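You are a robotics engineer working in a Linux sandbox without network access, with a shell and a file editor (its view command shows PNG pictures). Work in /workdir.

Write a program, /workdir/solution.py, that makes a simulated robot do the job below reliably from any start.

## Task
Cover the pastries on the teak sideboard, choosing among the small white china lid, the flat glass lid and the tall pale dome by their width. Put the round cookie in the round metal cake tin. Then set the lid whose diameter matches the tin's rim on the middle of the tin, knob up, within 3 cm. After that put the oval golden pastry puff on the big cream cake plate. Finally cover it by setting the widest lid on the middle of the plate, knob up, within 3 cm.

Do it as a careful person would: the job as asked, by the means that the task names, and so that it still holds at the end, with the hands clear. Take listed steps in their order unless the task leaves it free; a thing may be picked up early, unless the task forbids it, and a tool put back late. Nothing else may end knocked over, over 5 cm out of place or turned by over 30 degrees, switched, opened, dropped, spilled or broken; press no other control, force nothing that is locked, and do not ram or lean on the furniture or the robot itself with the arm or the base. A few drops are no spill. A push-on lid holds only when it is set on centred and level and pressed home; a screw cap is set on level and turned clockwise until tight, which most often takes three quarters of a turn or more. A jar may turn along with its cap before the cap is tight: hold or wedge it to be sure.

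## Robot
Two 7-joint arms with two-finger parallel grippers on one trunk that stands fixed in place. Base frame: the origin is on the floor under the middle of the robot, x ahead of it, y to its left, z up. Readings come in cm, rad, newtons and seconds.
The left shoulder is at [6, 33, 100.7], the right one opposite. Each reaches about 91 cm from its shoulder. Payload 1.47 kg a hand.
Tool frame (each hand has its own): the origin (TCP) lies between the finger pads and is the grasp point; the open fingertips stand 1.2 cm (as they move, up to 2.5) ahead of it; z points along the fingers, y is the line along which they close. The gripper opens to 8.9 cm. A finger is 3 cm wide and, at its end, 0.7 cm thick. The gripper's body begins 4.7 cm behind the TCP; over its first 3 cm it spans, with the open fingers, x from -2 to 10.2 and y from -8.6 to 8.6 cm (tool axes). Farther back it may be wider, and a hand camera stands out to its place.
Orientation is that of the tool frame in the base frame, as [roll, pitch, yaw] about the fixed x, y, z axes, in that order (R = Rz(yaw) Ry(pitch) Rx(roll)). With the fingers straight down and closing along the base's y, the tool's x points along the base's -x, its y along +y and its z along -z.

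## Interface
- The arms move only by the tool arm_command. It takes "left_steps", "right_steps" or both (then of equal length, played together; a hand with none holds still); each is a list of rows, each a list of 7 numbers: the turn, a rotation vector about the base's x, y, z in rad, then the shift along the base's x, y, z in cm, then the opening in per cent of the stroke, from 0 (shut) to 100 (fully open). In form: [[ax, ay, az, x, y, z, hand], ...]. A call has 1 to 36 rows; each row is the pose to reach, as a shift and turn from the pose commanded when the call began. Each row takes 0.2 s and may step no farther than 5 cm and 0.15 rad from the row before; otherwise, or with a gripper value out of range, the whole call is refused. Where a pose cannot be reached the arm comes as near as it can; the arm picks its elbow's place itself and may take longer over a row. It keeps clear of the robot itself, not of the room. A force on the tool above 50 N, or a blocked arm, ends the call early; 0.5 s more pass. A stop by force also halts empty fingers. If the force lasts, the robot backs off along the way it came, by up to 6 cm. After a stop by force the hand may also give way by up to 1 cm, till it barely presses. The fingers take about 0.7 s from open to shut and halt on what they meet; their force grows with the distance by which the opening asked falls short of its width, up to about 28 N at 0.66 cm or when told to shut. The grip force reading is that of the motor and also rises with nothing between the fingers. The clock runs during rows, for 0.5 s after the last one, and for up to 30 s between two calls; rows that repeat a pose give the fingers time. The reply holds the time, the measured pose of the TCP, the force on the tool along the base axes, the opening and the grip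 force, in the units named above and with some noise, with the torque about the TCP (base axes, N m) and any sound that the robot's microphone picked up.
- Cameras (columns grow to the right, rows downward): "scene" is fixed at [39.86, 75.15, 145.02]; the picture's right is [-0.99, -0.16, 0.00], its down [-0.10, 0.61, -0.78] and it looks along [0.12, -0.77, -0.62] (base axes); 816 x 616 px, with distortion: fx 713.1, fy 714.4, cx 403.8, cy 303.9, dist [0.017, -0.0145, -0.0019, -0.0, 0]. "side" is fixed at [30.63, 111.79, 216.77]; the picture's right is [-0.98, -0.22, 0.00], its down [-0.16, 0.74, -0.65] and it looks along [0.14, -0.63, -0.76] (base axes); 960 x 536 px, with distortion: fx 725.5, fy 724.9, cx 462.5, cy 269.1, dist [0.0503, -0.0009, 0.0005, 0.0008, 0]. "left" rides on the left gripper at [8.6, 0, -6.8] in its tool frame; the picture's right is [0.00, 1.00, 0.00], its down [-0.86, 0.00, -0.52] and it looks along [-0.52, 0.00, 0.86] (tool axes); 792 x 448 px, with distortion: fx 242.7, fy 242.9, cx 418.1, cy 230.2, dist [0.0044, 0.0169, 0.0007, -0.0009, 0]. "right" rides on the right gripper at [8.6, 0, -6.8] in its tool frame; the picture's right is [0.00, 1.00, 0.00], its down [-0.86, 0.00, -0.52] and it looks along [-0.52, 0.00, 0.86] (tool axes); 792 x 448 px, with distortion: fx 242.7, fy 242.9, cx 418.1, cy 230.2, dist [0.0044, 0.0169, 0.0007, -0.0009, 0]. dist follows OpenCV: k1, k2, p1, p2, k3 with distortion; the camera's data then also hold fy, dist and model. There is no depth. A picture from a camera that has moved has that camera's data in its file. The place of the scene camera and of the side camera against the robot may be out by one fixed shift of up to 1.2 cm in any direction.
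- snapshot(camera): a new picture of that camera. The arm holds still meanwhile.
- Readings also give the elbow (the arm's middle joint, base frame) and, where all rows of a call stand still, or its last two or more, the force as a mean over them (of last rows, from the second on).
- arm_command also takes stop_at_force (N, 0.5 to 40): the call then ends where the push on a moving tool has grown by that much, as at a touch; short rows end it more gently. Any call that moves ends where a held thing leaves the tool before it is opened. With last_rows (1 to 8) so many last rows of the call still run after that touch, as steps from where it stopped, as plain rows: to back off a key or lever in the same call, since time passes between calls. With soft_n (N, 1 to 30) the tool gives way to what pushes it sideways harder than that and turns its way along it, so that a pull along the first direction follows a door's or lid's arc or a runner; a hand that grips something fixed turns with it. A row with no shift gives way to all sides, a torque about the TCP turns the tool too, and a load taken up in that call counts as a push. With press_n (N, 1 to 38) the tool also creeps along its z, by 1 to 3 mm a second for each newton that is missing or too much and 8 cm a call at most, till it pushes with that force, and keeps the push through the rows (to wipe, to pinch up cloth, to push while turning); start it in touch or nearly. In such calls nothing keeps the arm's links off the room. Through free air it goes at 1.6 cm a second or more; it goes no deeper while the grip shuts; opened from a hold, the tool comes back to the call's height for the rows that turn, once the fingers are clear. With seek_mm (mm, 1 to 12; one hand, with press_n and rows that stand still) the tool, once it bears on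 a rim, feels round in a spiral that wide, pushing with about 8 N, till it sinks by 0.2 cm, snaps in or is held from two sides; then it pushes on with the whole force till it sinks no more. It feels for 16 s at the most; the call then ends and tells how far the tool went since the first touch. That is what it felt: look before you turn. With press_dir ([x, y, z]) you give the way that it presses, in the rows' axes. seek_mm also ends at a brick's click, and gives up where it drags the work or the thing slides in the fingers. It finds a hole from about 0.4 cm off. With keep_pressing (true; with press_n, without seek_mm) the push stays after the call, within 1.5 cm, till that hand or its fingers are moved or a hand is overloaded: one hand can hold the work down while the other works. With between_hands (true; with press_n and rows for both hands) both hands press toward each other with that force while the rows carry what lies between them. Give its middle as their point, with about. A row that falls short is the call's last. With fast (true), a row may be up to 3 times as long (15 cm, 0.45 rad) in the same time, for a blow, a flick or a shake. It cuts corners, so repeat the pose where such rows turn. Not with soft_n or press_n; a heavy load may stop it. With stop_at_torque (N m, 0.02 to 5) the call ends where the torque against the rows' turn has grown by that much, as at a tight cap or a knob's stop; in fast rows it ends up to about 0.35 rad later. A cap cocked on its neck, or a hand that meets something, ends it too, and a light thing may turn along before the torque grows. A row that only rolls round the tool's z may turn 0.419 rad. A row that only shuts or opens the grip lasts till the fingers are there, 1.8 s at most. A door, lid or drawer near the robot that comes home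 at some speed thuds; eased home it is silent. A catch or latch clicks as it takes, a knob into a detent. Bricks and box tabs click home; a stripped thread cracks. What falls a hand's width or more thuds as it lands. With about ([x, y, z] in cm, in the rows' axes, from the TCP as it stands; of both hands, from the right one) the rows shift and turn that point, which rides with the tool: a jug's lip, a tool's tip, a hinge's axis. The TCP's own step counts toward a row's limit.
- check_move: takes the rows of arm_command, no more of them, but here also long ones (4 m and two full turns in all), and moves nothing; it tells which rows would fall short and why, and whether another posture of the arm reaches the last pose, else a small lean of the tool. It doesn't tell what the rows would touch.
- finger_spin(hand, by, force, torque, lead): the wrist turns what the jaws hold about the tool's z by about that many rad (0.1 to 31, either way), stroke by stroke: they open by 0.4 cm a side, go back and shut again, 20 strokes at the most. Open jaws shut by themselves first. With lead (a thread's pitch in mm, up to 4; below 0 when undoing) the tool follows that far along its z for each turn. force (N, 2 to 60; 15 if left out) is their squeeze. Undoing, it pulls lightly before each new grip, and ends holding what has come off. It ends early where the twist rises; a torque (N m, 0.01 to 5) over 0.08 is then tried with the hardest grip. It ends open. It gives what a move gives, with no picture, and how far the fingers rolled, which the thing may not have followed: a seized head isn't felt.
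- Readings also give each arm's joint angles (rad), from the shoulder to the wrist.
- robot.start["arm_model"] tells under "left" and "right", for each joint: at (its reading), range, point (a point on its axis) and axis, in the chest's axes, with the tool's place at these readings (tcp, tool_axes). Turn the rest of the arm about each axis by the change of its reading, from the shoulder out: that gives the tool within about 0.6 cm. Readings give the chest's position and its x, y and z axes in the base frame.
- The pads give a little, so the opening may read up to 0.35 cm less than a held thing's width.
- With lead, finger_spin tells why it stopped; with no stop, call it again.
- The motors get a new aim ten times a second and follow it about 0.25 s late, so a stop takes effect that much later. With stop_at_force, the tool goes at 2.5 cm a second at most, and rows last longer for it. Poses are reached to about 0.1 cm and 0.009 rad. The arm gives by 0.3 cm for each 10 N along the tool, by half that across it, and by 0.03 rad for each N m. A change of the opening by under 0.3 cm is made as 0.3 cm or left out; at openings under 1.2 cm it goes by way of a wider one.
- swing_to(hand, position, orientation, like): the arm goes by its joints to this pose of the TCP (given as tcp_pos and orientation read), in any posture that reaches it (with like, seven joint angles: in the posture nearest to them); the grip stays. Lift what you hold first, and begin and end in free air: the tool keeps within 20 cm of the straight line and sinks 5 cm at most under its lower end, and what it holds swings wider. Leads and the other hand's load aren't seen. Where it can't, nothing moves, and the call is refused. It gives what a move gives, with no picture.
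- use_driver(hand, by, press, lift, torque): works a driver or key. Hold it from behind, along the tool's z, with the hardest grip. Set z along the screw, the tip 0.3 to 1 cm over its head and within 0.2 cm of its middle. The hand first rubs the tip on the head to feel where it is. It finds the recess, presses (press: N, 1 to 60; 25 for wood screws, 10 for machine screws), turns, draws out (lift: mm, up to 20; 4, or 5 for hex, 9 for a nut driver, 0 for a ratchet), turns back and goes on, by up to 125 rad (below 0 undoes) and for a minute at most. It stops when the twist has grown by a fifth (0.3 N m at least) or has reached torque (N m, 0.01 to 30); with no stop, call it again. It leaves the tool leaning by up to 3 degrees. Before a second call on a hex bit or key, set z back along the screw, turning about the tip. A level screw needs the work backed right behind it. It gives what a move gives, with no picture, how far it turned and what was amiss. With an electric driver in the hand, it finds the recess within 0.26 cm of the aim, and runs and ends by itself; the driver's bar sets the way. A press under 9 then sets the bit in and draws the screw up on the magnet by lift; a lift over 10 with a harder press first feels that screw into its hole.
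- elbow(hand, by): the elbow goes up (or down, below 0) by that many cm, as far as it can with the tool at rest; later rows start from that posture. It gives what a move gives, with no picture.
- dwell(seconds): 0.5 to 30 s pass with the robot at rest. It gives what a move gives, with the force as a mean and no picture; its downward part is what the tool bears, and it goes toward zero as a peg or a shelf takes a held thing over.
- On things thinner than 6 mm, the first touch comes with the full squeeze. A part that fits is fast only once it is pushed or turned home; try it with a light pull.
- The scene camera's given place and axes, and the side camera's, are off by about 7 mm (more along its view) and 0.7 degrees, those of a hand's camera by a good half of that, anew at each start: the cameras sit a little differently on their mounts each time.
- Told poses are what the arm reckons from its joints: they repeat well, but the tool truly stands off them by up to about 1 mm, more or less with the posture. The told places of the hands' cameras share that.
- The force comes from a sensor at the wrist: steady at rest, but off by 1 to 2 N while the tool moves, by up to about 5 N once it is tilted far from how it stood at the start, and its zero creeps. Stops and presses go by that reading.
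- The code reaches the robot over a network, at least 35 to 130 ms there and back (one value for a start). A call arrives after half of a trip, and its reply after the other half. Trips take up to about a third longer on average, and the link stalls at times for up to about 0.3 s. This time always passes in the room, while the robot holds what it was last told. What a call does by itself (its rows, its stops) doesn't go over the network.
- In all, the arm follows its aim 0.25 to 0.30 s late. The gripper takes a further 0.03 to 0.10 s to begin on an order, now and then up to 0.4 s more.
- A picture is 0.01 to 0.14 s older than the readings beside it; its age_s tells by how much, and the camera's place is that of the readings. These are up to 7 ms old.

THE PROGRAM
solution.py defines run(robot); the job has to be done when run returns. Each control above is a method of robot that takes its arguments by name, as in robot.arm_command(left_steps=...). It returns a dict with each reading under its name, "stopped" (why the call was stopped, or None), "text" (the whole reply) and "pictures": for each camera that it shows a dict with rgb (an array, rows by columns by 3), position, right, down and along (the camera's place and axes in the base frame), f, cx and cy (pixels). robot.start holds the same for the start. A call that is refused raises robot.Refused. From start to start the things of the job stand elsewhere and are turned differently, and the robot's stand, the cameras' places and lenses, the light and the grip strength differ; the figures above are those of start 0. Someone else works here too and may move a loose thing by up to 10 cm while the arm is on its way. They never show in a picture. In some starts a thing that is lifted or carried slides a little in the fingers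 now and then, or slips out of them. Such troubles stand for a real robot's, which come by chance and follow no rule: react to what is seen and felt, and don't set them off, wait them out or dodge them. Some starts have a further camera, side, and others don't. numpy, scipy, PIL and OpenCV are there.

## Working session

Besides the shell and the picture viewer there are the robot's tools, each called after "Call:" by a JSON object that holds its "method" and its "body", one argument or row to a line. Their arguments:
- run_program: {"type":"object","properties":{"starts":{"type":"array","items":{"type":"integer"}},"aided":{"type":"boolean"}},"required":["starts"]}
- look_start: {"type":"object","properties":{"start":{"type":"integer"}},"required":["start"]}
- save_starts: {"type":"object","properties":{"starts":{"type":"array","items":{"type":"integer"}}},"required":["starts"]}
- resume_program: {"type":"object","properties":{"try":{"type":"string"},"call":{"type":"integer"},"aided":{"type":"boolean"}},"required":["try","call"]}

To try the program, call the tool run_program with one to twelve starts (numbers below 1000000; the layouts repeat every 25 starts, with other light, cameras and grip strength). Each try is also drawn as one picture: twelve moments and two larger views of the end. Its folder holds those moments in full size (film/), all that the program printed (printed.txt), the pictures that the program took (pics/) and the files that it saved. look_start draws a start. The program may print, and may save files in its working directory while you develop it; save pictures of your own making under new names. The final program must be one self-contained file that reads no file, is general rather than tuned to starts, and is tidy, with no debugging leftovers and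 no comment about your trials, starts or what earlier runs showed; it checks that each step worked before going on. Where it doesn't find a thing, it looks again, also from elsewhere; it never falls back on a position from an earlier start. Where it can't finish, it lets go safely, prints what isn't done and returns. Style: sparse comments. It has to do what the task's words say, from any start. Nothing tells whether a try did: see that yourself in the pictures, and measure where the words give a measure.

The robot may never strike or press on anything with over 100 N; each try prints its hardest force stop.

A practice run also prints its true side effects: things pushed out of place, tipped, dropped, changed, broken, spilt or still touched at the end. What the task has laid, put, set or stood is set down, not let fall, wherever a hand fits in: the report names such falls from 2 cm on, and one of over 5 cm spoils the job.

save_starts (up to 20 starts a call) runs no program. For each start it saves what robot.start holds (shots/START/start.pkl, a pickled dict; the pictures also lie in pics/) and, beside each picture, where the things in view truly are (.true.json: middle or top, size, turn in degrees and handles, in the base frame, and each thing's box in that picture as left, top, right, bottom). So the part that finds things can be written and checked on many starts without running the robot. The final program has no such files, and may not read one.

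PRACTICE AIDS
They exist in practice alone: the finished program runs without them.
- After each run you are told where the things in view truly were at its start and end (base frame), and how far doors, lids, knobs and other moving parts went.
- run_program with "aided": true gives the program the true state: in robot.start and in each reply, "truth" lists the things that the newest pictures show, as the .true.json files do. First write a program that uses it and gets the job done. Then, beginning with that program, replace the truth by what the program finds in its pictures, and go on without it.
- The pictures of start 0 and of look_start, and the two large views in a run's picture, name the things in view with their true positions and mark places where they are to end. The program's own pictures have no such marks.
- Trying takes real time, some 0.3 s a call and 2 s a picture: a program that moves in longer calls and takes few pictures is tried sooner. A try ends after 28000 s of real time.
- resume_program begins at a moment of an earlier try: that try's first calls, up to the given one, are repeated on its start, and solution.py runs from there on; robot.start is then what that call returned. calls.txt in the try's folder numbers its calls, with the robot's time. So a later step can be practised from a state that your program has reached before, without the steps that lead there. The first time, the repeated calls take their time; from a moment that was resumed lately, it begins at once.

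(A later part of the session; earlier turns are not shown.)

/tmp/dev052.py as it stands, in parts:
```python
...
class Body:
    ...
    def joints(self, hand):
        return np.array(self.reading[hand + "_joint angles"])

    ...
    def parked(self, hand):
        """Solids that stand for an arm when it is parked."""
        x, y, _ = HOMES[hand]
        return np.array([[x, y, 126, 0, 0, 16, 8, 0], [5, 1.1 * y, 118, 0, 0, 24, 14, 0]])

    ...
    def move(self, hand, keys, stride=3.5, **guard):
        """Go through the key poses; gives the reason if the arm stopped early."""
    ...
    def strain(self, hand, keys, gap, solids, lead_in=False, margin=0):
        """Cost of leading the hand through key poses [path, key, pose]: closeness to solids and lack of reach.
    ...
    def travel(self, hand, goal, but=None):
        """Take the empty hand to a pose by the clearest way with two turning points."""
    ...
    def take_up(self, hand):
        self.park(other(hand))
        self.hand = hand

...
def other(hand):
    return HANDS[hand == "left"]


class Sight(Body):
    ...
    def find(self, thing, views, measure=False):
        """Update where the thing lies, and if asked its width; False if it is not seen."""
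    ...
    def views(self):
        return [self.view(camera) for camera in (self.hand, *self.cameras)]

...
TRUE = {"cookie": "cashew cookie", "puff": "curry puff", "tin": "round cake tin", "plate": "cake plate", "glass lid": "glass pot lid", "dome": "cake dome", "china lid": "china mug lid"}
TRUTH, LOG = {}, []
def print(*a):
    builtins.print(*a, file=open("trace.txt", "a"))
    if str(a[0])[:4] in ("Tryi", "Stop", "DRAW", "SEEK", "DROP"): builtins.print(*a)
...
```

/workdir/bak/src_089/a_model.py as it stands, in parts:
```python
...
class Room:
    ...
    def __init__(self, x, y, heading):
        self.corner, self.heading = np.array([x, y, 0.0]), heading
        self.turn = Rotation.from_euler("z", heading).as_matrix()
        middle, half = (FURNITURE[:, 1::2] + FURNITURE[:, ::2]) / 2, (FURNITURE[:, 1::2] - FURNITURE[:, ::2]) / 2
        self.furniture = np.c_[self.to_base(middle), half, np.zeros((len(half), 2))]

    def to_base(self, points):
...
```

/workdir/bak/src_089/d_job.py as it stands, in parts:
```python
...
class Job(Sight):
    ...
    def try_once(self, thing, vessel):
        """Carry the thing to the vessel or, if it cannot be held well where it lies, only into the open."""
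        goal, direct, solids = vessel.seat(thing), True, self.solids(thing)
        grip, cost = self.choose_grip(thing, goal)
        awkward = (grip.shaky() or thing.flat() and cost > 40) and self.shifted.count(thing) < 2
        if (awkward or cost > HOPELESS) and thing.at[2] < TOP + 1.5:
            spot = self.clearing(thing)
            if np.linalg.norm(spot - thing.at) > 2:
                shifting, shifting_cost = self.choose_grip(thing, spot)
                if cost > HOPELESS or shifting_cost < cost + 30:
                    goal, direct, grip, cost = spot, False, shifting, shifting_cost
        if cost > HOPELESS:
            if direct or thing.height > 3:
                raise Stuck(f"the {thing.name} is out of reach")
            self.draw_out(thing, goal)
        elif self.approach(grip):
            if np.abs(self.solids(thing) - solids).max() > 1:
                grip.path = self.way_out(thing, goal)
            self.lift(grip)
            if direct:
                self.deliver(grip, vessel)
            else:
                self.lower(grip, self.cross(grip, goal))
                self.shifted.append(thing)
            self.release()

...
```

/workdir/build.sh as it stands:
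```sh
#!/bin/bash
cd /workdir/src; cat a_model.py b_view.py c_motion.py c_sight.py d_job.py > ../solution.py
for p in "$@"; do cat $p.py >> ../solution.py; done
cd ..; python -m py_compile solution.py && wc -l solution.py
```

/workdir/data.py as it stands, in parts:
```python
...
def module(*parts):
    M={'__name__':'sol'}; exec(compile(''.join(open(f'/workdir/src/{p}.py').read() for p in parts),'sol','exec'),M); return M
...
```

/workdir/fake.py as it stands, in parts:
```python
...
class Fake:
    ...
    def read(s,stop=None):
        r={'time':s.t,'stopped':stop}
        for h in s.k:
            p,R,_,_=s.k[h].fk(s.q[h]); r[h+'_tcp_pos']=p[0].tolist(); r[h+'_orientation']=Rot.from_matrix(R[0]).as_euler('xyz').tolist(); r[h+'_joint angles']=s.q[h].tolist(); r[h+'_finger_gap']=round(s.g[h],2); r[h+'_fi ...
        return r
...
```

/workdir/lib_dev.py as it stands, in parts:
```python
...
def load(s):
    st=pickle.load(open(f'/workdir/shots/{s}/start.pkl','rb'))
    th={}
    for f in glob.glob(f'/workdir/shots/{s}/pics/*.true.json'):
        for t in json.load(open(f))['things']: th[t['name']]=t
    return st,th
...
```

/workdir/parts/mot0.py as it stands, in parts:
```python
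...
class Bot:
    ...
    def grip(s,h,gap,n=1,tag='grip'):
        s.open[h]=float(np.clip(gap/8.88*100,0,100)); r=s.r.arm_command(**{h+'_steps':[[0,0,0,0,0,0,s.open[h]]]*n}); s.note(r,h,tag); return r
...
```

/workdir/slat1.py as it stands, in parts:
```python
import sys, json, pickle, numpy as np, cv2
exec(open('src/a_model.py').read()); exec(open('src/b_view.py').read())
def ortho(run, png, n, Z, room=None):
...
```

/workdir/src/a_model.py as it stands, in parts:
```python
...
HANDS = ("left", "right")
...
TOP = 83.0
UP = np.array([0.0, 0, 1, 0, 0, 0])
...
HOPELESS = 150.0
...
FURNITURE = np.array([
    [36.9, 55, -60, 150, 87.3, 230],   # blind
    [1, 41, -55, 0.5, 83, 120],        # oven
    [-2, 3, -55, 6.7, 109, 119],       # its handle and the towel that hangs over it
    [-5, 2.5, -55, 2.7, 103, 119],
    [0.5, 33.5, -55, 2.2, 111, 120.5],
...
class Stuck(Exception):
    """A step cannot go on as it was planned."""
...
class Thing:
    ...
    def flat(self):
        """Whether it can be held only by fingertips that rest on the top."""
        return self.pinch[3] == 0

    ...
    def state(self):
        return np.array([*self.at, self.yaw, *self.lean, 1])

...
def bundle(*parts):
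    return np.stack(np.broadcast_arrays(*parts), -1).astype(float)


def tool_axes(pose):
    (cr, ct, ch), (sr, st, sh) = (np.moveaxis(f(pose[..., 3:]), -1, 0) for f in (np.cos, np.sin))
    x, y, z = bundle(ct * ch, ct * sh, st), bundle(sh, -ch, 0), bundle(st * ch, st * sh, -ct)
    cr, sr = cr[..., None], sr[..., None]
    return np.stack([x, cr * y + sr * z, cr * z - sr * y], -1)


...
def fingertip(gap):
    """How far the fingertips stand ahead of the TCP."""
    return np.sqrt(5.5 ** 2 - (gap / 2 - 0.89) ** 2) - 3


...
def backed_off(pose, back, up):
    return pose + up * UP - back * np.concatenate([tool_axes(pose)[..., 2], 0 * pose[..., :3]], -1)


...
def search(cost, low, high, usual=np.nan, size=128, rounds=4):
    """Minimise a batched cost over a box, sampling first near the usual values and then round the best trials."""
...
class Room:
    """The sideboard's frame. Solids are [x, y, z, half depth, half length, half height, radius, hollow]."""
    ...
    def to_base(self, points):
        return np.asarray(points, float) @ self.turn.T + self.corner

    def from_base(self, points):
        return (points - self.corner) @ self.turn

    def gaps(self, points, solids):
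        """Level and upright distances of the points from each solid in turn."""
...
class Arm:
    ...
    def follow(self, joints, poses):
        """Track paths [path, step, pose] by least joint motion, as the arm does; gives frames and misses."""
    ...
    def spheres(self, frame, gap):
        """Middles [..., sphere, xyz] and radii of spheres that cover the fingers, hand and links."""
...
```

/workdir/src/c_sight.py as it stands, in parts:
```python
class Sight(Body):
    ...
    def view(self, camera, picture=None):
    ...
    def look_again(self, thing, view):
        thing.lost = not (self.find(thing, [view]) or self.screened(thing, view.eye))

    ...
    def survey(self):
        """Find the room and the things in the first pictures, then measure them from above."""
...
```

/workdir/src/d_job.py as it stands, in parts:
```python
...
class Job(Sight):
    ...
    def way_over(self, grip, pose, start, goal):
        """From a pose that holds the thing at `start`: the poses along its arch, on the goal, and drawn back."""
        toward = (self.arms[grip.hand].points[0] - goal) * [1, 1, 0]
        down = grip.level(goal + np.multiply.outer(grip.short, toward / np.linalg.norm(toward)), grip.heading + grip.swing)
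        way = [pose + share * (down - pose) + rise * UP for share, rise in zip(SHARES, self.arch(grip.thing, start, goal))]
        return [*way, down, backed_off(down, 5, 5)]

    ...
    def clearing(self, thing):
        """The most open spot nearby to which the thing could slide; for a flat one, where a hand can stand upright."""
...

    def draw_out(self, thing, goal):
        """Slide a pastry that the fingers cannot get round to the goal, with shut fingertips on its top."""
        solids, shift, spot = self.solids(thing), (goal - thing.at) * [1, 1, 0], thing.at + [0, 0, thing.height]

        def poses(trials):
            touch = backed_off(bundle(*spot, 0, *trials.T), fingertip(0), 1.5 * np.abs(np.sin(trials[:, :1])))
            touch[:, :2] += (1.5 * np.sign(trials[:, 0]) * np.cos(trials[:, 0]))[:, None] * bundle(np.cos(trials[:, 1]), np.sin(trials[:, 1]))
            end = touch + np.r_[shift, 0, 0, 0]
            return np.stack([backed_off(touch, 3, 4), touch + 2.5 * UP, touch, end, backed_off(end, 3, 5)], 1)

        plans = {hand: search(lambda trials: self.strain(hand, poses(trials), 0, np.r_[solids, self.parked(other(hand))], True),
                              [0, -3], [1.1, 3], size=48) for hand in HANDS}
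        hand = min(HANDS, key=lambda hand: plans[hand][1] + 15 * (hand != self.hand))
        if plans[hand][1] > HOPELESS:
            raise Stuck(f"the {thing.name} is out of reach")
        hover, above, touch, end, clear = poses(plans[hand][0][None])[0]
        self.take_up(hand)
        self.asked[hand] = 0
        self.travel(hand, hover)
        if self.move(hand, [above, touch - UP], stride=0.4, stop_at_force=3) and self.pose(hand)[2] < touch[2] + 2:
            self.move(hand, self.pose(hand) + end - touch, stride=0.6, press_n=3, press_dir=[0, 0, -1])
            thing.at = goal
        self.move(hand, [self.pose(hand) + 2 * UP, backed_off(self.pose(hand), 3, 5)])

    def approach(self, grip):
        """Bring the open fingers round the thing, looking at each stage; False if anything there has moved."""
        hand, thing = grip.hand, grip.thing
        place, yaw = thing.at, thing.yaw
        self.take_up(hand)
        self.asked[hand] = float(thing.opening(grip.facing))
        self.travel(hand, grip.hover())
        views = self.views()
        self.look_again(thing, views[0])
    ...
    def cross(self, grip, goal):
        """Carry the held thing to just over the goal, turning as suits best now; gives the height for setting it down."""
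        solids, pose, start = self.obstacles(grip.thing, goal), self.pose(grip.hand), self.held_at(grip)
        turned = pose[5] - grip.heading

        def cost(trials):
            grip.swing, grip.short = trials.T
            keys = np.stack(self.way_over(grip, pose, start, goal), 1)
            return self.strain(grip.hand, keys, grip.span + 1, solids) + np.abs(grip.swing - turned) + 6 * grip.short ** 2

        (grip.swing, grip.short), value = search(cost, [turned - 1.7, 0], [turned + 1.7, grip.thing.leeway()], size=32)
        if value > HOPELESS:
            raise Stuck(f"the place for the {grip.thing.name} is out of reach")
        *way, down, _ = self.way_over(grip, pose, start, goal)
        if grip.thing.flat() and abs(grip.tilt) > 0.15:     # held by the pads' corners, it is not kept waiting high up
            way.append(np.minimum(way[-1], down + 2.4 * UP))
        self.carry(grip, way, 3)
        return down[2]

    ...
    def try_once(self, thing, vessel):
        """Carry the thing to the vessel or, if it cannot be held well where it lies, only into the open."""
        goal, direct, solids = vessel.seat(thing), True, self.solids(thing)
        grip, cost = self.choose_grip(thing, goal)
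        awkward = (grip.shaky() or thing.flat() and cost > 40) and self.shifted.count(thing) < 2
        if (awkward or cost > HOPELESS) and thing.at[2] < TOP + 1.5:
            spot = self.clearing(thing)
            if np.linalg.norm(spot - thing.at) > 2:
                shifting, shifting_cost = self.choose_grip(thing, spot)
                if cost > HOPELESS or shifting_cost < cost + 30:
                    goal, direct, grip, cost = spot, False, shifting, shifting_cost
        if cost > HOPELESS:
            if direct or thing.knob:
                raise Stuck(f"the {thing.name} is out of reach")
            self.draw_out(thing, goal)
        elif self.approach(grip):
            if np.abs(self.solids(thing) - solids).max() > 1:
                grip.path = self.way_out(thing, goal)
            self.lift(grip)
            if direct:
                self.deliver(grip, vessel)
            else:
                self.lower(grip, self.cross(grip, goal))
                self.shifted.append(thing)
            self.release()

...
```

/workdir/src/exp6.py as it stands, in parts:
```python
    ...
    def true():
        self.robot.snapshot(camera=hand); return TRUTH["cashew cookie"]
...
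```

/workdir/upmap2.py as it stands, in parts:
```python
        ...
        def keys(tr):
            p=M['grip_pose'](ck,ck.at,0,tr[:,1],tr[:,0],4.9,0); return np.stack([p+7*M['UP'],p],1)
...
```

```bash
cd /workdir && cp bak/src_074/d_job.py bak/src_074/a_model.py src/ && python - <<'E'
def sub(f,a,b):
    s=open(f).read(); assert s.count(a)==1,(f,a,s.count(a)); open(f,'w').write(s.replace(a,b))
A,D,S='src/a_model.py','src/d_job.py','src/c_sight.py'
sub(D,'''        *way, down, _ = self.way_over(grip, pose, start, goal)
''','''        *way, down, _ = self.way_over(grip, pose, start, goal)
        if grip.thing.flat() and abs(grip.tilt) > 0.15:     # held by the pads' corners, it is not kept waiting high up
            way.append(np.minimum(way[-1], down + 2.4 * UP))
''')
sub(A,'''        middle, half = (FURNITURE[:, 1::2] + FURNITURE[:, ::2]) / 2, (FURNITURE[:, 1::2] - FURNITURE[:, ::2]) / 2
        self.furniture = np.c_[self.to_base(middle), half, np.zeros((len(half), 2))]
''','''        self.furniture = self.boxes(FURNITURE)

    def boxes(self, spans):
        middle, half = (spans[:, 1::2] + spans[:, ::2]) / 2, (spans[:, 1::2] - spans[:, ::2]) / 2
        return np.c_[self.to_base(middle), half, np.zeros((len(half), 2))]
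''')
s=open(D).read(); a=s.index('    def draw_out('); b=s.index('    def approach(')
s=s[:a]+'''    def plan_slide(self, thing, goal):
        """The hand, and the poses by which its shut fingertips come down on the thing's top and slide it toward the goal.

        A knob that stands between two slats of the blind shows that the fingers fit there too; it follows the slats out.
        """
        solids, spot, out = self.solids(thing), thing.at + [0, 0, thing.height], np.zeros(6)
        if thing.knob:
            (depth, along, _), halves = self.room.from_base(thing.at), FURNITURE[[0, 0]]
            halves[0, 3], halves[1, 2] = along - thing.knob[0], along + thing.knob[0]
            solids, spot = np.r_[self.room.boxes(halves), solids[1:]], thing.at + self.room.turn @ [-0.3, 0, thing.knob[1]]
            out[:3] = max(0, depth + thing.knob[0] - FURNITURE[0, 0]) * self.room.turn @ [-1, -0.2, 0]
        rest = np.r_[(goal - thing.at)[:2], 0, 0, 0, 0] - out

        def poses(trials):
            tilt, heading, share = trials.T
            touch = backed_off(bundle(*spot, 0, tilt, heading), fingertip(0), 0)
            touch[:, :3] += 1.5 * np.sign(tilt)[:, None] * tool_axes(touch)[..., 0]
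            end = touch + out + np.outer(share, rest)
            return np.stack([backed_off(touch, 6, 2), backed_off(touch, 1.5, 1.5), touch + 1.3 * UP, touch,
                             touch + out, end, backed_off(end, 4, 4)], 1)

        def cost(hand, trials):
            return (self.strain(hand, poses(trials), 0, np.r_[solids, self.parked(other(hand))], True)
                    + 40 * (1 - trials[:, 2]) + 15 * (hand != self.hand))

        plans = {hand: search(lambda trials: cost(hand, trials), [-0.9, -3.6, 0.3], [1.3, 3.6, 1], rounds=6) for hand in HANDS}
        hand = min(HANDS, key=lambda hand: plans[hand][1])
        if plans[hand][1] > 1.5 * HOPELESS:
            raise Stuck(f"the {thing.name} is out of reach")
        return hand, poses(plans[hand][0][None])[0]

    def draw_out(self, thing, goal):
        """Slide a low thing that the fingers cannot get round into the open."""
        place, (hand, keys) = thing.at, self.plan_slide(thing, goal)
        self.take_up(hand)
        self.asked[hand] = 0
        self.travel(hand, keys[0])
        self.look_again(thing, self.view(hand))
        if thing.lost or np.linalg.norm(thing.at - place) > 1:
            return
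        _, near, above, touch, out, end, _ = keys + np.r_[thing.at - place, 0, 0, 0]
        if self.move(hand, [near, above, touch - UP], stride=0.4, stop_at_force=3) and abs(self.pose(hand)[2] - touch[2]) < 0.8:
            pose, press = self.pose(hand), 12 if thing.knob else 3
            self.move(hand, [pose] * 4 + [pose + out - touch, pose + end - touch], stride=0.4, press_n=press, press_dir=[0, 0, -1])
            thing.at = thing.at + (end - touch)[:3]
        self.move(hand, [self.pose(hand) + 1.3 * UP, backed_off(self.pose(hand), 5, 3)])

'''+s[b:]
open(D,'w').write(s)
sub(D,'if direct or thing.knob:','if direct or thing.height > 3:')
E
cat > deep.py <<'E'
import sys,time,numpy as np
from fake import *
np.set_printoptions(precision=1,suppress=True,linewidth=200)
for n in map(int,sys.argv[2:]):
    M=module('a_model','b_view','c_motion','c_sight','d_job'); r=Fake(n,M); J=M['Job']
    J.view=lambda *a:None; J.fit=lambda self,t,*a:(r.true[t.name].state(),1,1); J.find_room=lambda self,v:setattr(self,'room',r.room); J.align_with_things=lambda *a:None
    j=J(r); r.job=j; j.survey(); lid=j.things[5]
    def clear(hand,keys):
        K=np.stack([j.pose(hand),*keys])[None]; arm=j.arms[hand]
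        P=np.concatenate([M['between'](K[:,:2],9,.5),M['between'](K[:,1:],.5,.5)],1); skip=M['between'](K[:,:2],9,.5).shape[1]-1
        fr,miss=arm.follow(j.joints(hand),P); mid,rad=arm.spheres([f[:,skip:] for f in fr],np.array([[0]]))
        C=[(M['outside'](*gp)-rad)[0] for gp in j.room.gaps(mid,j.solids(lid))]
        tips=[0,1,2,3,10,11,12,13]; C[0][:,tips]=9; k=np.argmin([c.min() for c in C])
        return 's%-2d b%-2d %4.1f m%3.1f'%(k,C[k].min(0).argmin(),C[k].min(),miss[0,skip:].max())
    print('==',n,j.hand)
    for v in eval(sys.argv[1]):
        row=[]
        for u in (36.8,38.2,39.7):
            lid.at=j.room.to_base([u,v,83])
            if any(np.linalg.norm((lid.at-o.at)[:2])<o.radius+9 for o in j.things if o is not lid): row.append(' '*40+'.'); continue
            spot=j.clearing(lid)
            try: h,k=j.plan_slide(lid,spot)
            except M['Stuck']: row.append(' '*36+'STUCK'); continue
            row.append('%s h%4d t%3d to%4.1f,%4.1f %s |'%(h[0],np.degrees(k[3,5]-j.room.heading),np.degrees(k[3,4]),*j.room.from_base(lid.at+(k[5]-k[3])[:3])[:2],clear(h,k)))
        print('%4.1f'%v,*row,flush=True)
E
export OMP_NUM_THREADS=1 OPENBLAS_NUM_THREADS=1; time (python deep.py "[28.5,36,40.5]" $(seq 0 12) > /tmp/d1.txt & python deep.py "[28.5,36,40.5]" $(seq 13 24) > /tmp/d2.txt; wait); cat /tmp/d1.txt /tmp/d2.txt
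```

```text
== 0 left
28.5 l h -15 t 53 to31.8,35.6 s0  b20  0.1 m0.0 | l h -10 t 57 to31.6,36.3 s0  b20 -0.4 m0.0 | l h   0 t 49 to32.0,35.2 s0  b20 -3.7 m0.0 |
36.0 l h  -1 t 53 to31.6,36.1 s0  b20  0.1 m0.0 | l h   0 t 56 to31.7,35.9 s0  b20 -0.4 m0.0 | l h   0 t 63 to31.7,35.9 s0  b14 -1.0 m0.0 |
40.5 l h   0 t 52 to31.5,36.4 s0  b20  0.0 m0.0 | l h  -1 t 56 to31.7,36.1 s0  b20 -0.5 m0.0 | l h   0 t 52 to31.6,36.2 s0  b20 -2.9 m0.0 |
== 1 left
28.5 l h -48 t 65 to31.8,35.6 s0  b5   0.1 m4.8 | l h  -9 t 57 to31.6,36.3 s0  b20 -0.4 m0.0 | l h   0 t 49 to31.7,35.8 s0  b20 -3.6 m0.0 |
36.0 l h   0 t 53 to31.6,36.1 s0  b20  0.1 m0.0 | l h  -2 t 56 to31.7,35.9 s0  b20 -0.5 m0.0 | l h   0 t 50 to31.7,35.9 s0  b20 -3.5 m0.0 |
40.5 l h   0 t 52 to31.5,36.4 s0  b20  0.0 m0.0 | l h  -2 t 56 to31.7,36.1 s0  b20 -0.5 m0.0 | l h   0 t 50 to31.6,36.2 s0  b20 -3.4 m0.0 |
== 2 left
28.5 l h -14 t 53 to31.8,35.6 s0  b20  0.1 m0.0 | l h -13 t 58 to31.6,36.3 s0  b4  -0.0 m0.0 |                                     STUCK
36.0 l h -39 t 65 to31.6,36.1 s0  b4   0.8 m4.7 | l h  -1 t 56 to31.7,35.9 s0  b20 -0.5 m0.0 | l h   0 t 53 to31.7,35.9 s0  b20 -2.7 m0.0 |
40.5 l h   0 t 52 to31.5,36.4 s0  b20  0.0 m0.0 | l h  -1 t 57 to31.7,36.1 s0  b20 -0.3 m0.0 | l h   0 t 50 to31.6,36.2 s0  b20 -3.6 m0.0 |
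== 3 left
28.5 l h -12 t 53 to31.8,35.6 s0  b20  0.1 m0.0 | l h  -9 t 57 to31.6,36.3 s0  b20 -0.4 m0.0 | l h   0 t 50 to31.7,35.9 s0  b20 -3.5 m0.0 |
36.0 l h   2 t 53 to31.6,36.1 s0  b20  0.1 m0.0 | l h  -2 t 56 to31.7,35.9 s0  b20 -0.5 m0.0 | l h   0 t 50 to31.8,35.9 s0  b20 -3.4 m0.0 |
40.5 l h   0 t 52 to31.5,36.4 s0  b20  0.0 m0.0 | l h  -2 t 56 to31.7,36.1 s0  b20 -0.5 m0.0 | l h   0 t 50 to31.6,36.2 s0  b20 -3.5 m0.0 |
== 4 left
28.5 l h -14 t 53 to31.8,35.6 s0  b20  0.1 m0.0 | l h -10 t 57 to31.6,36.3 s0  b20 -0.4 m0.0 | l h   0 t 49 to31.9,35.4 s0  b20 -3.6 m0.0 |
36.0 l h  -1 t 52 to31.6,36.1 s0  b20  0.0 m0.0 | l h  -2 t 56 to31.7,35.9 s0  b20 -0.5 m0.0 | l h   0 t 50 to31.8,35.9 s0  b20 -3.4 m0.0 |
40.5 l h   3 t 52 to31.5,36.4 s0  b20  0.1 m0.0 | l h  -1 t 57 to31.7,36.1 s0  b20 -0.3 m0.0 | l h   0 t 49 to31.7,36.3 s0  b20 -3.6 m0.0 |
== 5 left
28.5 l h -49 t 66 to31.8,35.6 s0  b5   0.1 m8.1 | l h -11 t 57 to31.6,36.3 s0  b20 -0.2 m0.0 | l h   0 t 49 to31.7,35.8 s0  b20 -3.6 m0.0 |
36.0 l h   3 t 53 to31.6,36.1 s0  b20  0.1 m0.0 | l h   0 t 56 to31.7,35.9 s0  b20 -0.4 m0.0 | l h   0 t 50 to31.7,35.9 s0  b20 -3.4 m0.0 |
40.5 l h  -1 t 53 to31.5,36.4 s0  b20  0.2 m0.0 | l h   0 t 57 to31.7,36.1 s0  b20 -0.3 m0.0 | l h   0 t 50 to31.6,36.2 s0  b20 -3.5 m0.0 |
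== 6 left
28.5 l h -49 t 66 to31.8,35.6 s0  b5   0.1 m5.0 | l h -10 t 57 to31.6,36.3 s0  b20 -0.4 m0.0 | l h   0 t 50 to31.7,35.9 s0  b20 -3.4 m0.0 |
36.0 l h   0 t 53 to31.6,36.1 s0  b20  0.1 m0.0 | l h  -2 t 56 to31.7,35.9 s0  b20 -0.5 m0.0 | l h   0 t 50 to31.7,35.9 s0  b20 -3.4 m0.0 |
40.5 l h  -1 t 53 to31.5,36.4 s0  b20  0.2 m0.0 | l h  -2 t 56 to31.7,36.1 s0  b20 -0.5 m0.0 | l h   0 t 62 to31.6,36.2 s0  b14 -1.1 m0.0 |
== 7 left
28.5 l h -15 t 53 to31.8,35.6 s0  b20  0.1 m0.0 | l h -10 t 57 to31.6,36.3 s0  b20 -0.4 m0.0 | l h   0 t 49 to31.8,35.7 s0  b20 -3.7 m0.0 |
36.0 l h   1 t 53 to31.6,36.1 s0  b20  0.1 m0.0 | l h   0 t 56 to31.7,35.9 s0  b20 -0.4 m0.0 | l h   0 t 50 to31.8,35.9 s0  b20 -3.4 m0.0 |
40.5 l h   0 t 52 to31.5,36.4 s0  b20  0.0 m0.0 | l h   0 t 56 to31.7,36.1 s0  b20 -0.5 m0.0 | l h   0 t 50 to31.6,36.2 s0  b20 -3.5 m0.0 |
== 8 left
28.5 l h -13 t 53 to31.8,35.6 s0  b20  0.1 m0.0 | l h -10 t 57 to31.6,36.3 s0  b20 -0.4 m0.0 | l h   0 t 49 to32.0,35.2 s0  b20 -3.7 m0.0 |
36.0 l h  -1 t 53 to31.6,36.1 s0  b20  0.1 m0.0 | l h   0 t 56 to31.7,35.9 s0  b20 -0.4 m0.0 | l h   0 t 63 to31.7,35.9 s0  b14 -1.0 m0.0 |
40.5 l h   0 t 52 to31.5,36.4 s0  b20  0.0 m0.0 | l h   0 t 56 to31.7,36.1 s0  b20 -0.5 m0.0 | l h   0 t 52 to31.6,36.2 s0  b20 -2.9 m0.0 |
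== 9 left
28.5 l h -15 t 53 to31.8,35.6 s0  b20  0.1 m0.0 | l h  -9 t 57 to31.6,36.3 s0  b20 -0.4 m0.0 | l h   0 t 49 to31.7,35.8 s0  b20 -3.6 m0.0 |
36.0 l h  -1 t 53 to31.6,36.1 s0  b20  0.1 m0.0 | l h  -2 t 56 to31.7,35.9 s0  b20 -0.5 m0.0 | l h   0 t 50 to31.7,35.9 s0  b20 -3.5 m0.0 |
40.5 l h   1 t 53 to31.5,36.4 s0  b20  0.1 m0.0 | l h  -2 t 56 to31.7,36.1 s0  b20 -0.5 m0.0 | l h   0 t 51 to31.6,36.3 s0  b20 -3.2 m0.0 |
== 10 right
28.5 r h 175 t-31 to32.0,35.2 s0  b14 -0.2 m0.0 | r h   0 t 46 to32.2,34.8 s0  b20 -2.9 m0.0 |                                     STUCK
36.0 r h -53 t 74 to31.6,36.3 s0  b5  -0.0 m0.0 | r h   0 t 44 to33.0,35.8 s0  b20 -3.5 m0.0 |                                     STUCK
40.5 r h -51 t 71 to31.7,36.2 s0  b5   0.1 m0.0 | r h -33 t 73 to32.5,37.3 s2  b41 -0.4 m0.0 |                                     STUCK
== 11 left
28.5 l h -12 t 53 to31.8,35.6 s0  b20  0.1 m0.0 | l h -10 t 56 to31.6,36.3 s0  b20 -0.4 m0.0 | l h   0 t 63 to31.9,35.4 s0  b14 -1.0 m0.0 |
36.0 l h -34 t 65 to31.6,36.1 s0  b4   0.9 m3.6 | l h   0 t 56 to31.7,35.9 s0  b20 -0.4 m0.0 | l h   0 t 49 to31.9,35.8 s0  b20 -3.6 m0.0 |
40.5 l h   0 t 52 to31.5,36.4 s0  b20  0.0 m0.0 | l h   0 t 56 to31.7,36.1 s0  b20 -0.5 m0.0 | l h   0 t 50 to31.6,36.2 s0  b20 -3.5 m0.0 |
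== 12 left
28.5 l h -15 t 53 to31.8,35.6 s0  b20  0.1 m0.0 | l h  -9 t 57 to31.6,36.3 s0  b20 -0.4 m0.0 | l h   0 t 63 to31.9,35.4 s0  b14 -1.0 m0.0 |
36.0 l h  -1 t 53 to31.6,36.1 s0  b20  0.1 m0.0 | l h  -2 t 56 to31.7,35.9 s0  b20 -0.5 m0.0 | l h   0 t 50 to31.7,35.9 s0  b20 -3.5 m0.0 |
40.5 l h   0 t 52 to31.5,36.4 s0  b20  0.0 m0.0 | l h  -2 t 56 to31.7,36.1 s0  b20 -0.5 m0.0 | l h   0 t 61 to31.6,36.2 s0  b4  -1.1 m0.0 |
== 13 left
28.5 l h -49 t 65 to31.8,35.6 s0  b5   0.1 m5.1 | l h -11 t 57 to31.6,36.3 s0  b20 -0.2 m0.0 | l h   0 t 49 to31.7,35.8 s0  b20 -3.6 m0.0 |
36.0 l h   0 t 53 to31.6,36.1 s0  b20  0.1 m0.0 | l h   0 t 56 to31.7,35.9 s0  b20 -0.4 m0.0 | l h   0 t 50 to31.7,35.9 s0  b20 -3.5 m0.0 |
40.5 l h   1 t 53 to31.5,36.4 s0  b20  0.1 m0.0 | l h  -2 t 56 to31.7,36.1 s0  b20 -0.5 m0.0 | l h   0 t 50 to31.6,36.2 s0  b20 -3.5 m0.0 |
== 14 left
28.5 l h -13 t 53 to31.8,35.6 s0  b20  0.1 m0.0 | l h -10 t 57 to31.6,36.3 s0  b20 -0.4 m0.0 | l h   0 t 50 to31.7,35.9 s0  b20 -3.4 m0.0 |
36.0 l h  -1 t 53 to31.6,36.1 s0  b20  0.1 m0.0 | l h   0 t 56 to31.7,35.9 s0  b20 -0.4 m0.0 | l h   0 t 50 to31.7,35.9 s0  b20 -3.4 m0.0 |
40.5 l h   0 t 52 to31.5,36.4 s0  b20  0.0 m0.0 | l h  -1 t 56 to31.7,36.1 s0  b20 -0.4 m0.0 | l h   0 t 50 to31.6,36.2 s0  b20 -3.5 m0.0 |
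== 15 left
28.5 l h -15 t 53 to31.8,35.6 s0  b20  0.1 m0.0 | l h -13 t 59 to31.6,36.3 s0  b4  -0.0 m0.0 |                                     STUCK
36.0 l h  -3 t 53 to31.6,36.1 s0  b20  0.1 m0.0 | l h  -2 t 56 to31.7,35.9 s0  b20 -0.5 m0.0 | l h   0 t 63 to31.9,35.8 s0  b4  -1.0 m0.0 |
40.5 l h   0 t 53 to31.5,36.4 s0  b20  0.1 m0.0 | l h   0 t 56 to31.7,36.1 s0  b20 -0.4 m0.0 | l h   0 t 51 to31.6,36.2 s0  b20 -3.3 m0.0 |
== 16 left
28.5 l h -13 t 53 to31.8,35.6 s0  b20  0.1 m0.0 | l h -10 t 57 to31.6,36.3 s0  b20 -0.4 m0.0 | l h   0 t 50 to31.7,35.9 s0  b20 -3.4 m0.0 |
36.0 l h  -1 t 53 to31.6,36.1 s0  b20  0.1 m0.0 | l h   0 t 56 to31.7,35.9 s0  b20 -0.4 m0.0 | l h   0 t 50 to31.7,35.9 s0  b20 -3.4 m0.0 |
40.5 l h   0 t 52 to31.5,36.4 s0  b20  0.0 m0.0 | l h  -2 t 56 to31.7,36.1 s0  b20 -0.5 m0.0 | l h   0 t 50 to31.6,36.2 s0  b20 -3.5 m0.0 |
== 17 left
28.5 l h -13 t 53 to31.8,35.6 s0  b20  0.1 m0.0 | l h -10 t 57 to31.6,36.3 s0  b20 -0.4 m0.0 | l h   0 t 50 to31.7,35.9 s0  b20 -3.4 m0.0 |
36.0 l h  -1 t 53 to31.6,36.1 s0  b20  0.1 m0.0 | l h   0 t 56 to31.7,35.9 s0  b20 -0.4 m0.0 | l h   0 t 50 to31.7,35.9 s0  b20 -3.4 m0.0 |
40.5 l h   0 t 52 to31.5,36.4 s0  b20  0.0 m0.0 | l h  -2 t 56 to31.7,36.1 s0  b20 -0.5 m0.0 | l h   0 t 50 to31.6,36.2 s0  b20 -3.5 m0.0 |
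== 18 left
28.5 l h -11 t 53 to31.8,35.6 s0  b20  0.1 m0.0 | l h -10 t 57 to31.6,36.3 s0  b20 -0.4 m0.0 | l h   0 t 50 to31.7,35.9 s0  b20 -3.5 m0.0 |
36.0 l h  -1 t 53 to31.6,36.1 s0  b20  0.1 m0.0 | l h   0 t 56 to31.7,35.9 s0  b20 -0.4 m0.0 | l h   0 t 62 to31.7,35.9 s0  b14 -1.0 m0.0 |
40.5 l h  -1 t 52 to31.5,36.4 s0  b20  0.1 m0.0 | l h   0 t 56 to31.7,36.1 s0  b20 -0.5 m0.0 | l h   0 t 50 to31.6,36.2 s0  b20 -3.5 m0.0 |
== 19 left
28.5                                     STUCK                                     STUCK                                     STUCK
36.0 l h -36 t 69 to31.6,36.1 s0  b4   1.0 m0.0 |                                     STUCK                                     STUCK
40.5 l h -31 t 66 to31.5,36.4 s0  b4   1.2 m0.0 | l h  -7 t 59 to31.7,36.1 s0  b4   0.1 m0.0 |                                     STUCK
== 20 left
28.5 l h -15 t 53 to31.8,35.6 s0  b20  0.1 m0.0 | l h  -9 t 57 to31.6,36.3 s0  b20 -0.4 m0.0 | l h   0 t 49 to31.7,35.8 s0  b20 -3.6 m0.0 |
36.0 l h  -1 t 53 to31.6,36.1 s0  b20  0.1 m0.0 | l h  -2 t 56 to31.7,35.9 s0  b20 -0.5 m0.0 | l h   0 t 50 to31.7,35.9 s0  b20 -3.5 m0.0 |
40.5 l h   1 t 53 to31.5,36.4 s0  b20  0.1 m0.0 | l h  -2 t 56 to31.7,36.1 s0  b20 -0.5 m0.0 | l h   0 t 50 to31.7,36.3 s0  b20 -3.5 m0.0 |
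== 21 left
28.5 l h -48 t 67 to31.8,35.6 s0  b5   0.2 m3.7 | l h  -9 t 57 to31.6,36.3 s0  b20 -0.4 m0.0 | l h   0 t 49 to31.7,35.8 s0  b20 -3.6 m0.0 |
36.0 l h   0 t 53 to31.6,36.1 s0  b20  0.1 m0.0 | l h  -2 t 56 to31.7,35.9 s0  b20 -0.5 m0.0 | l h   0 t 50 to31.7,35.9 s0  b20 -3.5 m0.0 |
40.5 l h   0 t 52 to31.5,36.4 s0  b20  0.0 m0.0 | l h  -2 t 56 to31.7,36.1 s0  b20 -0.5 m0.0 | l h   0 t 50 to31.6,36.2 s0  b20 -3.5 m0.0 |
== 22 left
28.5 l h -12 t 53 to31.8,35.6 s0  b20  0.1 m0.0 | l h -10 t 57 to31.6,36.3 s0  b20 -0.4 m0.0 | l h   0 t 50 to31.7,35.9 s0  b20 -3.4 m0.0 |
36.0 l h   3 t 53 to31.6,36.1 s0  b20  0.1 m0.0 | l h   0 t 56 to31.7,35.9 s0  b20 -0.4 m0.0 | l h   0 t 50 to31.8,35.9 s0  b20 -3.4 m0.0 |
40.5 l h   0 t 52 to31.5,36.4 s0  b20  0.0 m0.0 | l h  -1 t 56 to31.8,36.1 s0  b20 -0.4 m0.0 | l h   0 t 50 to31.6,36.2 s0  b20 -3.5 m0.0 |
== 23 left
28.5 l h -49 t 66 to31.8,35.6 s0  b5   0.1 m8.0 | l h -11 t 57 to31.6,36.3 s0  b20 -0.2 m0.0 | l h   0 t 49 to31.7,35.8 s0  b20 -3.6 m0.0 |
36.0 l h   0 t 53 to31.6,36.1 s0  b20  0.1 m0.0 | l h   0 t 56 to31.7,35.9 s0  b20 -0.4 m0.0 | l h   0 t 50 to31.8,35.9 s0  b20 -3.4 m0.0 |
40.5 l h   0 t 52 to31.5,36.4 s0  b20  0.1 m0.0 | l h   0 t 57 to31.7,36.1 s0  b20 -0.3 m0.0 | l h   0 t 63 to31.6,36.2 s0  b14 -1.0 m0.0 |
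== 24 left
28.5 l h -49 t 67 to31.8,35.6 s0  b5   0.1 m8.1 | l h  -9 t 57 to31.6,36.3 s0  b20 -0.4 m0.0 | l h   0 t 49 to31.9,35.4 s0  b20 -3.6 m0.0 |
36.0 l h  -1 t 52 to31.6,36.1 s0  b20  0.0 m0.0 | l h  -2 t 56 to31.7,35.9 s0  b20 -0.5 m0.0 | l h   0 t 49 to31.9,35.8 s0  b20 -3.6 m0.0 |
40.5 l h  -1 t 53 to31.5,36.4 s0  b20  0.1 m0.0 | l h   0 t 57 to31.7,36.1 s0  b20 -0.3 m0.0 | l h   0 t 50 to31.6,36.2 s0  b20 -3.5 m0.0 |
real	0m51.455s
user	1m37.154s
sys	0m0.843s
```

```bash
cd /workdir && python - <<'E'
def sub(f,a,b):
    s=open(f).read(); assert s.count(a)==1,(f,a,s.count(a)); open(f,'w').write(s.replace(a,b))
D='src/d_job.py'
sub(D,'''            return (self.strain(hand, poses(trials), 0, np.r_[solids, self.parked(other(hand))], True)
                    + 40 * (1 - trials[:, 2]) + 15 * (hand != self.hand))
''','''            askew = bool(thing.knob) * (trials[:, 1] - self.room.heading)
            return (self.strain(hand, poses(trials), 0, np.r_[solids, self.parked(other(hand))], True)
                    + 50 * askew ** 2 + 40 * (1 - trials[:, 2]) + 15 * (hand != self.hand))
''')
sub(D,'[-0.3, 0, thing.knob[1]]','[-0.6, 0, thing.knob[1]]')
E
export OMP_NUM_THREADS=1 OPENBLAS_NUM_THREADS=1; (python deep.py "[28.5,36,40.5]" 1 2 10 > /tmp/d1.txt & python deep.py "[28.5,36,40.5]" 19 23 15 > /tmp/d2.txt; wait); cat /tmp/d1.txt /tmp/d2.txt; ./build.sh dev aided_tail exp9
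```

```text
== 1 left
28.5 l h -11 t 52 to31.8,35.6 s0  b20  0.3 m0.0 | l h -11 t 56 to31.6,36.3 s0  b20 -0.3 m0.0 | l h   0 t 62 to31.9,35.3 s0  b14 -0.7 m0.0 |
36.0 l h   0 t 52 to31.6,36.1 s0  b20  0.2 m0.0 | l h   1 t 55 to31.7,35.9 s0  b20 -0.4 m0.0 | l h   0 t 62 to31.9,35.8 s0  b14 -0.7 m0.0 |
40.5 l h   0 t 53 to31.5,36.4 s0  b20  0.5 m0.0 | l h   0 t 55 to31.7,36.1 s0  b20 -0.4 m0.0 | l h   0 t 62 to31.6,36.3 s0  b14 -0.8 m0.2 |
== 2 left
28.5 l h -10 t 53 to31.8,35.6 s0  b20  0.4 m0.0 | l h -13 t 56 to31.6,36.3 s0  b20 -0.2 m0.0 | l h  -2 t 63 to31.7,35.8 s0  b4  -0.7 m0.0 |
36.0 l h   0 t 52 to31.6,36.1 s0  b20  0.3 m0.0 | l h   0 t 55 to31.7,35.9 s0  b20 -0.4 m0.0 | l h   0 t 62 to31.9,35.8 s0  b14 -0.7 m0.0 |
40.5 l h   0 t 52 to31.5,36.4 s0  b20  0.2 m0.0 | l h   0 t 55 to31.7,36.1 s0  b20 -0.4 m0.0 | l h   0 t 62 to31.8,36.5 s0  b4  -0.7 m0.0 |
== 10 right
28.5 r h  -3 t 48 to32.1,35.1 s0  b20 -0.7 m0.0 | r h   0 t 53 to32.5,34.0 s0  b20 -1.0 m0.0 |                                     STUCK
36.0 r h -51 t 74 to31.6,36.3 s0  b5   0.5 m0.0 | r h   0 t 42 to31.7,36.1 s0  b20 -3.7 m0.0 |                                     STUCK
40.5 r h -47 t 72 to31.7,36.2 s0  b5   0.8 m0.0 | r h -34 t 67 to32.4,37.2 s2  b41 -0.3 m0.0 |                                     STUCK
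== 19 left
28.5                                     STUCK                                     STUCK                                     STUCK
36.0 l h  -7 t 58 to31.6,36.1 s10 b19  0.6 m0.0 | l h -30 t 70 to33.2,35.7 s10 b29 -0.1 m0.0 |                                     STUCK
40.5 l h  -4 t 55 to31.5,36.4 s0  b20  1.1 m0.0 | l h  -6 t 58 to31.7,36.1 s0  b20  0.4 m0.0 |                                     STUCK
== 23 left
28.5 l h  -7 t 52 to31.8,35.6 s0  b20  0.2 m0.0 | l h -11 t 56 to31.6,36.3 s0  b20 -0.3 m0.0 | l h   0 t 62 to31.8,35.7 s0  b4  -0.7 m0.0 |
36.0 l h   0 t 52 to31.6,36.1 s0  b20  0.3 m0.0 | l h   0 t 55 to31.7,35.9 s0  b20 -0.4 m0.0 | l h   0 t 62 to31.9,35.8 s0  b14 -0.7 m0.0 |
40.5 l h   0 t 52 to31.5,36.4 s0  b20  0.2 m0.0 | l h   0 t 55 to31.7,36.1 s0  b20 -0.4 m0.0 | l h   0 t 62 to31.9,36.5 s0  b14 -0.7 m0.0 |
== 15 left
28.5 l h -10 t 53 to31.8,35.6 s0  b20  0.4 m0.0 | l h -13 t 57 to31.6,36.3 s0  b20 -0.1 m0.0 | r h   0 t 59 to31.7,35.7 s0  b20 -1.0 m0.1 |
36.0 l h   0 t 52 to31.6,36.1 s0  b20  0.3 m0.0 | l h   0 t 55 to31.7,35.9 s0  b20 -0.4 m0.0 | l h   0 t 62 to31.9,35.8 s0  b14 -0.7 m0.0 |
40.5 l h   0 t 52 to31.5,36.4 s0  b20  0.2 m0.0 | l h  -2 t 55 to31.8,36.1 s0  b20 -0.5 m0.0 | l h   0 t 62 to31.9,36.5 s0  b14 -0.7 m0.0 |
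1348 solution.py
```

Call:
{"method": "resume_program", "body": {
  "try": "083_start6120",
  "call": 40,
  "aided": true
}}

```text
start 6120: the program ran to its end; ended at 178 s after 92 calls; force stops 0; side effects: none; picture: runs/091_start6120/film.png
truly, at the start (base frame, cm): cashew cookie middle [51.8, -18.4, 83.4], turned -115.0 degrees; round cake tin middle [54.0, -5.0, 86.0], turned -90.0 degrees; glass pot lid middle [74.0, -4.0, 85.2], turned -90.0 degrees; curry puff middle [46.9, -28.5, 84.3], turned -136.0 degrees; cake plate middle [58.0, 20.0, 83.9], turned -90.0 degrees; cake dome middle [67.7, -24.0, 89.5], turned -90.0 degrees; china mug lid middle [47.0, 37.0, 84.5], turned -90.0 degrees; drinking glass middle [56.0, 45.0, 88.8], turned -90.0 degrees
truly, at the end (base frame, cm): cashew cookie middle [54.0, -4.4, 83.7], turned -117.0 degrees; round cake tin middle [54.0, -5.0, 86.0], turned -90.0 degrees; glass pot lid middle [54.0, -5.0, 91.2], turned -89.0 degrees; cake plate middle [58.0, 20.0, 83.9], turned -90.0 degrees; cake dome middle [57.9, 20.0, 90.5], turned -90.0 degrees; big black oven door middle [43.0, -62.3, 103.1], turned to 0.0 degrees (shut 0.0, open 88.0); pink towel middle [51.4, -66.0, 117.3], its own corners [[40.9, -33.8, 103.7], [42.1, -100.9, 104.9], [72.2, -98.2, 113.3], [72.1, -34.3, 113.0]], 69% lying open; back blind slat middle [82.0, 4.9, 145.5], turned to 0.0 degrees (shut -2.0, open 70.0); back blind slat middle [82.0, -2.8, 145.5], turned to 0.0 degrees (shut -2.0, open 70.0)
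truly, parts that move: big black oven door turns from 0 (shut) to 88 (open) degrees: 0 at the start, 0 to 0 on the way, 0 at the end; teak sideboard eighth door turns from 0 (shut) to 100 (open) degrees: 0 at the start, 0 to 0 on the way, 0 at the end; back blind slat turns from -2 (shut) to 70 (open) degrees: 0 at the start, 0 to 0 on the way, 0 at the end; back blind slat turns from -2 (shut) to 70 (open) degrees: 0 at the start, 0 to 0 on the way, 0 at the end; back blind slat turns from -2 (shut) to 70 (open) degrees: 0 at the start, 0 to 0 on the way, 0 at the end
DRAW glass lid [78.2  0.6 83. ] [72.18  0.2  83.  ]
```

```bash
cd /workdir && grep -vE 'FIT|SEED|^PLAN' runs/091_start6120/trace.txt | cut -c1-150 | head -40
```

```text
CHOSE glass lid l488
CHOSE glass lid l338!
DRAW glass lid [78.2  0.6 83. ] [72.18  0.2  83.  ]
#5 69.2 l n3 [71.57  0.67 95.51] [-0. 54. -1.] F[-0.6, 0.6, 0.5] gap 0.0 20.1N  
#7 74.8 l n24 [76.86  0.94 90.02] [ 0. 54. -1.] F[-0.5, 0.2, 0.9] gap 0.0 19.2N in row 24 (left hand): the force on the tool changed by as much as was
#8 79.4 l n20 [71.16  0.38 89.99] [-1. 55. -0.] F[4.7, -2.3, 11.5] gap 0.0 19.0N  
#9 80.8 l n3 [66.66  0.62 94.7 ] [ 0. 54. -1.] F[-0.3, 0.1, 0.3] gap 0.0 20.1N  
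CHOSE glass lid l5
#13 84.2 l n5 [66.89  2.71 96.62] [  0.  45. -26.] F[-0.4, 0.4, 0.4] gap 5.92 0.1N  
#17 88.8 l n2 [70.38  1.08 90.78] [ -1.  45. -25.] F[-0.7, 0.3, 0.4] gap 5.92 0.0N  
#19 91.1 l n7 [71.48  0.53 88.33] [  0.  45. -26.] F[-0.6, 0.1, 0.5] gap 5.92 0.1N  
#23 94.3 l n1 [71.47  0.58 88.36] [  0.  45. -26.] F[-0.4, 1.7, 2.8] gap 3.56 24.2N  
#24 95.5 l n3 [71.67  0.53 89.34] [  0.  45. -26.] F[-0.3, 0.3, -1.8] gap 3.56 24.9N  
#25 99.4 l n15 [63.9  12.62 93.58] [  0.  45. -26.] F[-0.5, 0.2, -1.9] gap 3.56 24.8N  
#26 102.3 l n11 [53.36 -4.7  96.9 ] [ -0.  45. -26.] F[-0.5, -0.1, -2.1] gap 3.56 24.7N  
#30 104.0 l n2 [53.41 -4.61 96.14] [ -0.  45. -26.] F[-0.3, 0.3, -2.1] gap 3.56 25.5N  
#31 105.2 l n3 [53.45 -4.67 94.83] [ -0.  45. -26.] F[-0.5, 0.2, -1.8] gap 3.56 24.8N  
#32 107.0 l n8 [53.44 -4.7  94.4 ] [  0.  45. -26.] F[-0.5, 0.3, 0.3] gap 3.56 24.6N in row 6 (left hand): the force on the tool changed by as much as
#33 108.1 l n1 [53.44 -4.69 94.4 ] [ -0.  45. -26.] F[-0.6, 0.2, 0.5] gap 5.6 0.1N  
#34 109.5 l n3 [ 50.16  -3.07 102.93] [ -0.  45. -26.] F[-0.5, 0.4, 0.3] gap 5.6 0.0N  
CHOSE puff l20
#38 114.2 l n13 [ 49.27 -24.52  96.  ] [ -8. -14.  44.] F[-0.4, 0.5, 0.1] gap 5.28 0.0N  
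#42 119.2 l n3 [ 46.93 -27.5   89.11] [ -8. -14.  44.] F[-0.4, 0.5, 0.6] gap 5.28 0.2N  
#44 121.4 l n7 [ 46.74 -28.11  86.28] [ -8. -14.  44.] F[-0.4, 0.0, 0.1] gap 5.28 0.0N  
#48 123.5 l n1 [ 46.76 -28.09  86.22] [ -8. -14.  44.] F[-0.4, 0.3, 0.3] gap 4.0 0.0N  
#49 125.3 l n1 [ 46.77 -28.1   86.27] [ -8. -14.  45.] F[-0.5, 0.5, 2.3] gap 3.52 6.1N  
#50 126.4 l n2 [ 46.73 -28.22  87.15] [ -8. -14.  44.] F[-0.5, 0.1, -0.3] gap 3.48 5.9N  
#51 128.6 l n8 [ 48.53 -20.99  88.86] [ -8. -14.  44.] F[-0.4, 0.4, -0.5] gap 3.48 6.2N  
#52 133.8 l n22 [58.03 20.47 89.58] [ -7. -14.  52.] F[-0.3, 0.4, -0.2] gap 3.48 6.4N  
#56 135.2 l n1 [58.04 20.46 89.16] [ -7. -14.  52.] F[-0.4, 0.1, -0.2] gap 3.48 5.8N  
#57 137.5 l n8 [58.05 20.48 87.72] [ -7. -14.  52.] F[-0.2, 0.3, 0.0] gap 3.48 5.5N  
#58 140.9 l n21 [58.1  20.47 87.1 ] [ -7. -14.  52.] F[-0.1, 0.4, 0.4] gap 3.48 5.5N in row 14 (left hand): the force on the tool changed by as much a
#59 141.9 l n1 [58.1  20.47 87.1 ] [ -7. -14.  52.] F[-0.2, 0.6, 0.2] gap 4.84 0.0N  
#60 143.2 l n3 [58.23 21.82 96.91] [ -7. -14.  52.] F[-0.2, 0.2, 0.1] gap 4.84 0.0N  
CHOSE dome l1
#64 148.9 l n15 [ 63.04 -22.81 104.88] [  0.  47. -15.] F[-0.2, 0.3, 0.5] gap 4.84 0.0N  
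#68 153.2 l n2 [ 65.71 -23.21  99.1 ] [  0.  47. -15.] F[-0.3, 0.3, 0.4] gap 4.84 0.0N  
#70 155.4 l n7 [ 67.24 -23.69  96.75] [  0.  47. -15.] F[-0.1, 0.0, 0.8] gap 4.84 0.0N  
#74 157.7 l n1 [ 67.23 -23.71  96.79] [ -0.  47. -15.] F[-0.3, 0.0, 0.7] gap 2.52 24.8N  
#75 159.0 l n3 [ 67.12 -23.7   97.79] [  0.  47. -15.] F[-0.2, 0.0, -1.5] gap 2.52 24.9N  
```

```bash
cd /workdir && cat > src/exp11.py <<'E'


# development only: slide both pastries, push the lid deep between the slats, then do the job
_survey = Job.survey
def survey(self):
    _survey(self)
    cookie, puff, lid = self.things[0], self.things[1], self.things[5]
    p = TRUTH["cake plate"]; a = np.radians(p["yaw"] + 90)
    true = Room(*(np.array(p["centre"]) + Rotation.from_euler("z", a).apply([-17.5, -55.7, 0]))[:2], a)
    where = lambda t: true.from_base(np.array(TRUTH[TRUE[t.name]]["centre"]))[:2]
    k = int(abs(self.robot.start["left_tcp_pos"][0]) * 100) % 4
    for thing in (cookie, puff)[k % 2:][:1]:
        goal = self.clearing(thing); goal = goal if np.linalg.norm(goal - thing.at) > 2.5 else thing.at + true.turn @ [3, 0, 0]
        before = where(thing)
        try: self.draw_out(thing, goal)
        except Stuck as e: print("DRAWN", e)
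        self.find(thing, self.views()); print("DRAWN", thing.name, before, "->", where(thing), "aim", true.from_base(goal)[:2])
    u, v = [(39.3, 36.4), (38.6, 37.6), (38.8, 35.0), (37.2, 36.8)][k]
    plan = Job.plan_slide
    for goal in ([33.5, v - 0.2 * (u - 36), TOP], [u, v, TOP]):
        goal = true.to_base(goal)
        def pushing(self, thing, goal):
            if true.from_base(goal)[0] < 35: return plan(self, thing, goal)
            here = thing.at; thing.at = goal
            hand, keys = plan(self, thing, here); thing.at = here
            back = np.r_[here - goal, 0, 0, 0]; touch = keys[3]
            return hand, np.stack([*(keys[:4] + back), touch + back, touch, touch])
        Job.plan_slide = pushing
        try: self.draw_out(lid, goal)
        except Stuck as e: print("DRAWN", e)
        self.find(lid, self.views()); print("DRAWN lid", where(lid), "aim", true.from_base(goal)[:2])
    Job.plan_slide = plan
Job.survey = survey
E
python - <<'E'
from lib_dev import load
for n in range(25):
    st,_=load(n); print(n,int(abs(st['left_tcp_pos'][0])*100)%4,end=' | ')
E
./build.sh dev aided_tail exp11
```

```text
0 2 | 1 0 | 2 0 | 3 3 | 4 0 | 5 3 | 6 1 | 7 1 | 8 3 | 9 3 | 10 3 | 11 1 | 12 0 | 13 1 | 14 2 | 15 1 | 16 2 | 17 3 | 18 2 | 19 0 | 20 3 | 21 1 | 22 1 | 23 3 | 24 2 | 1363 solution.py
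```

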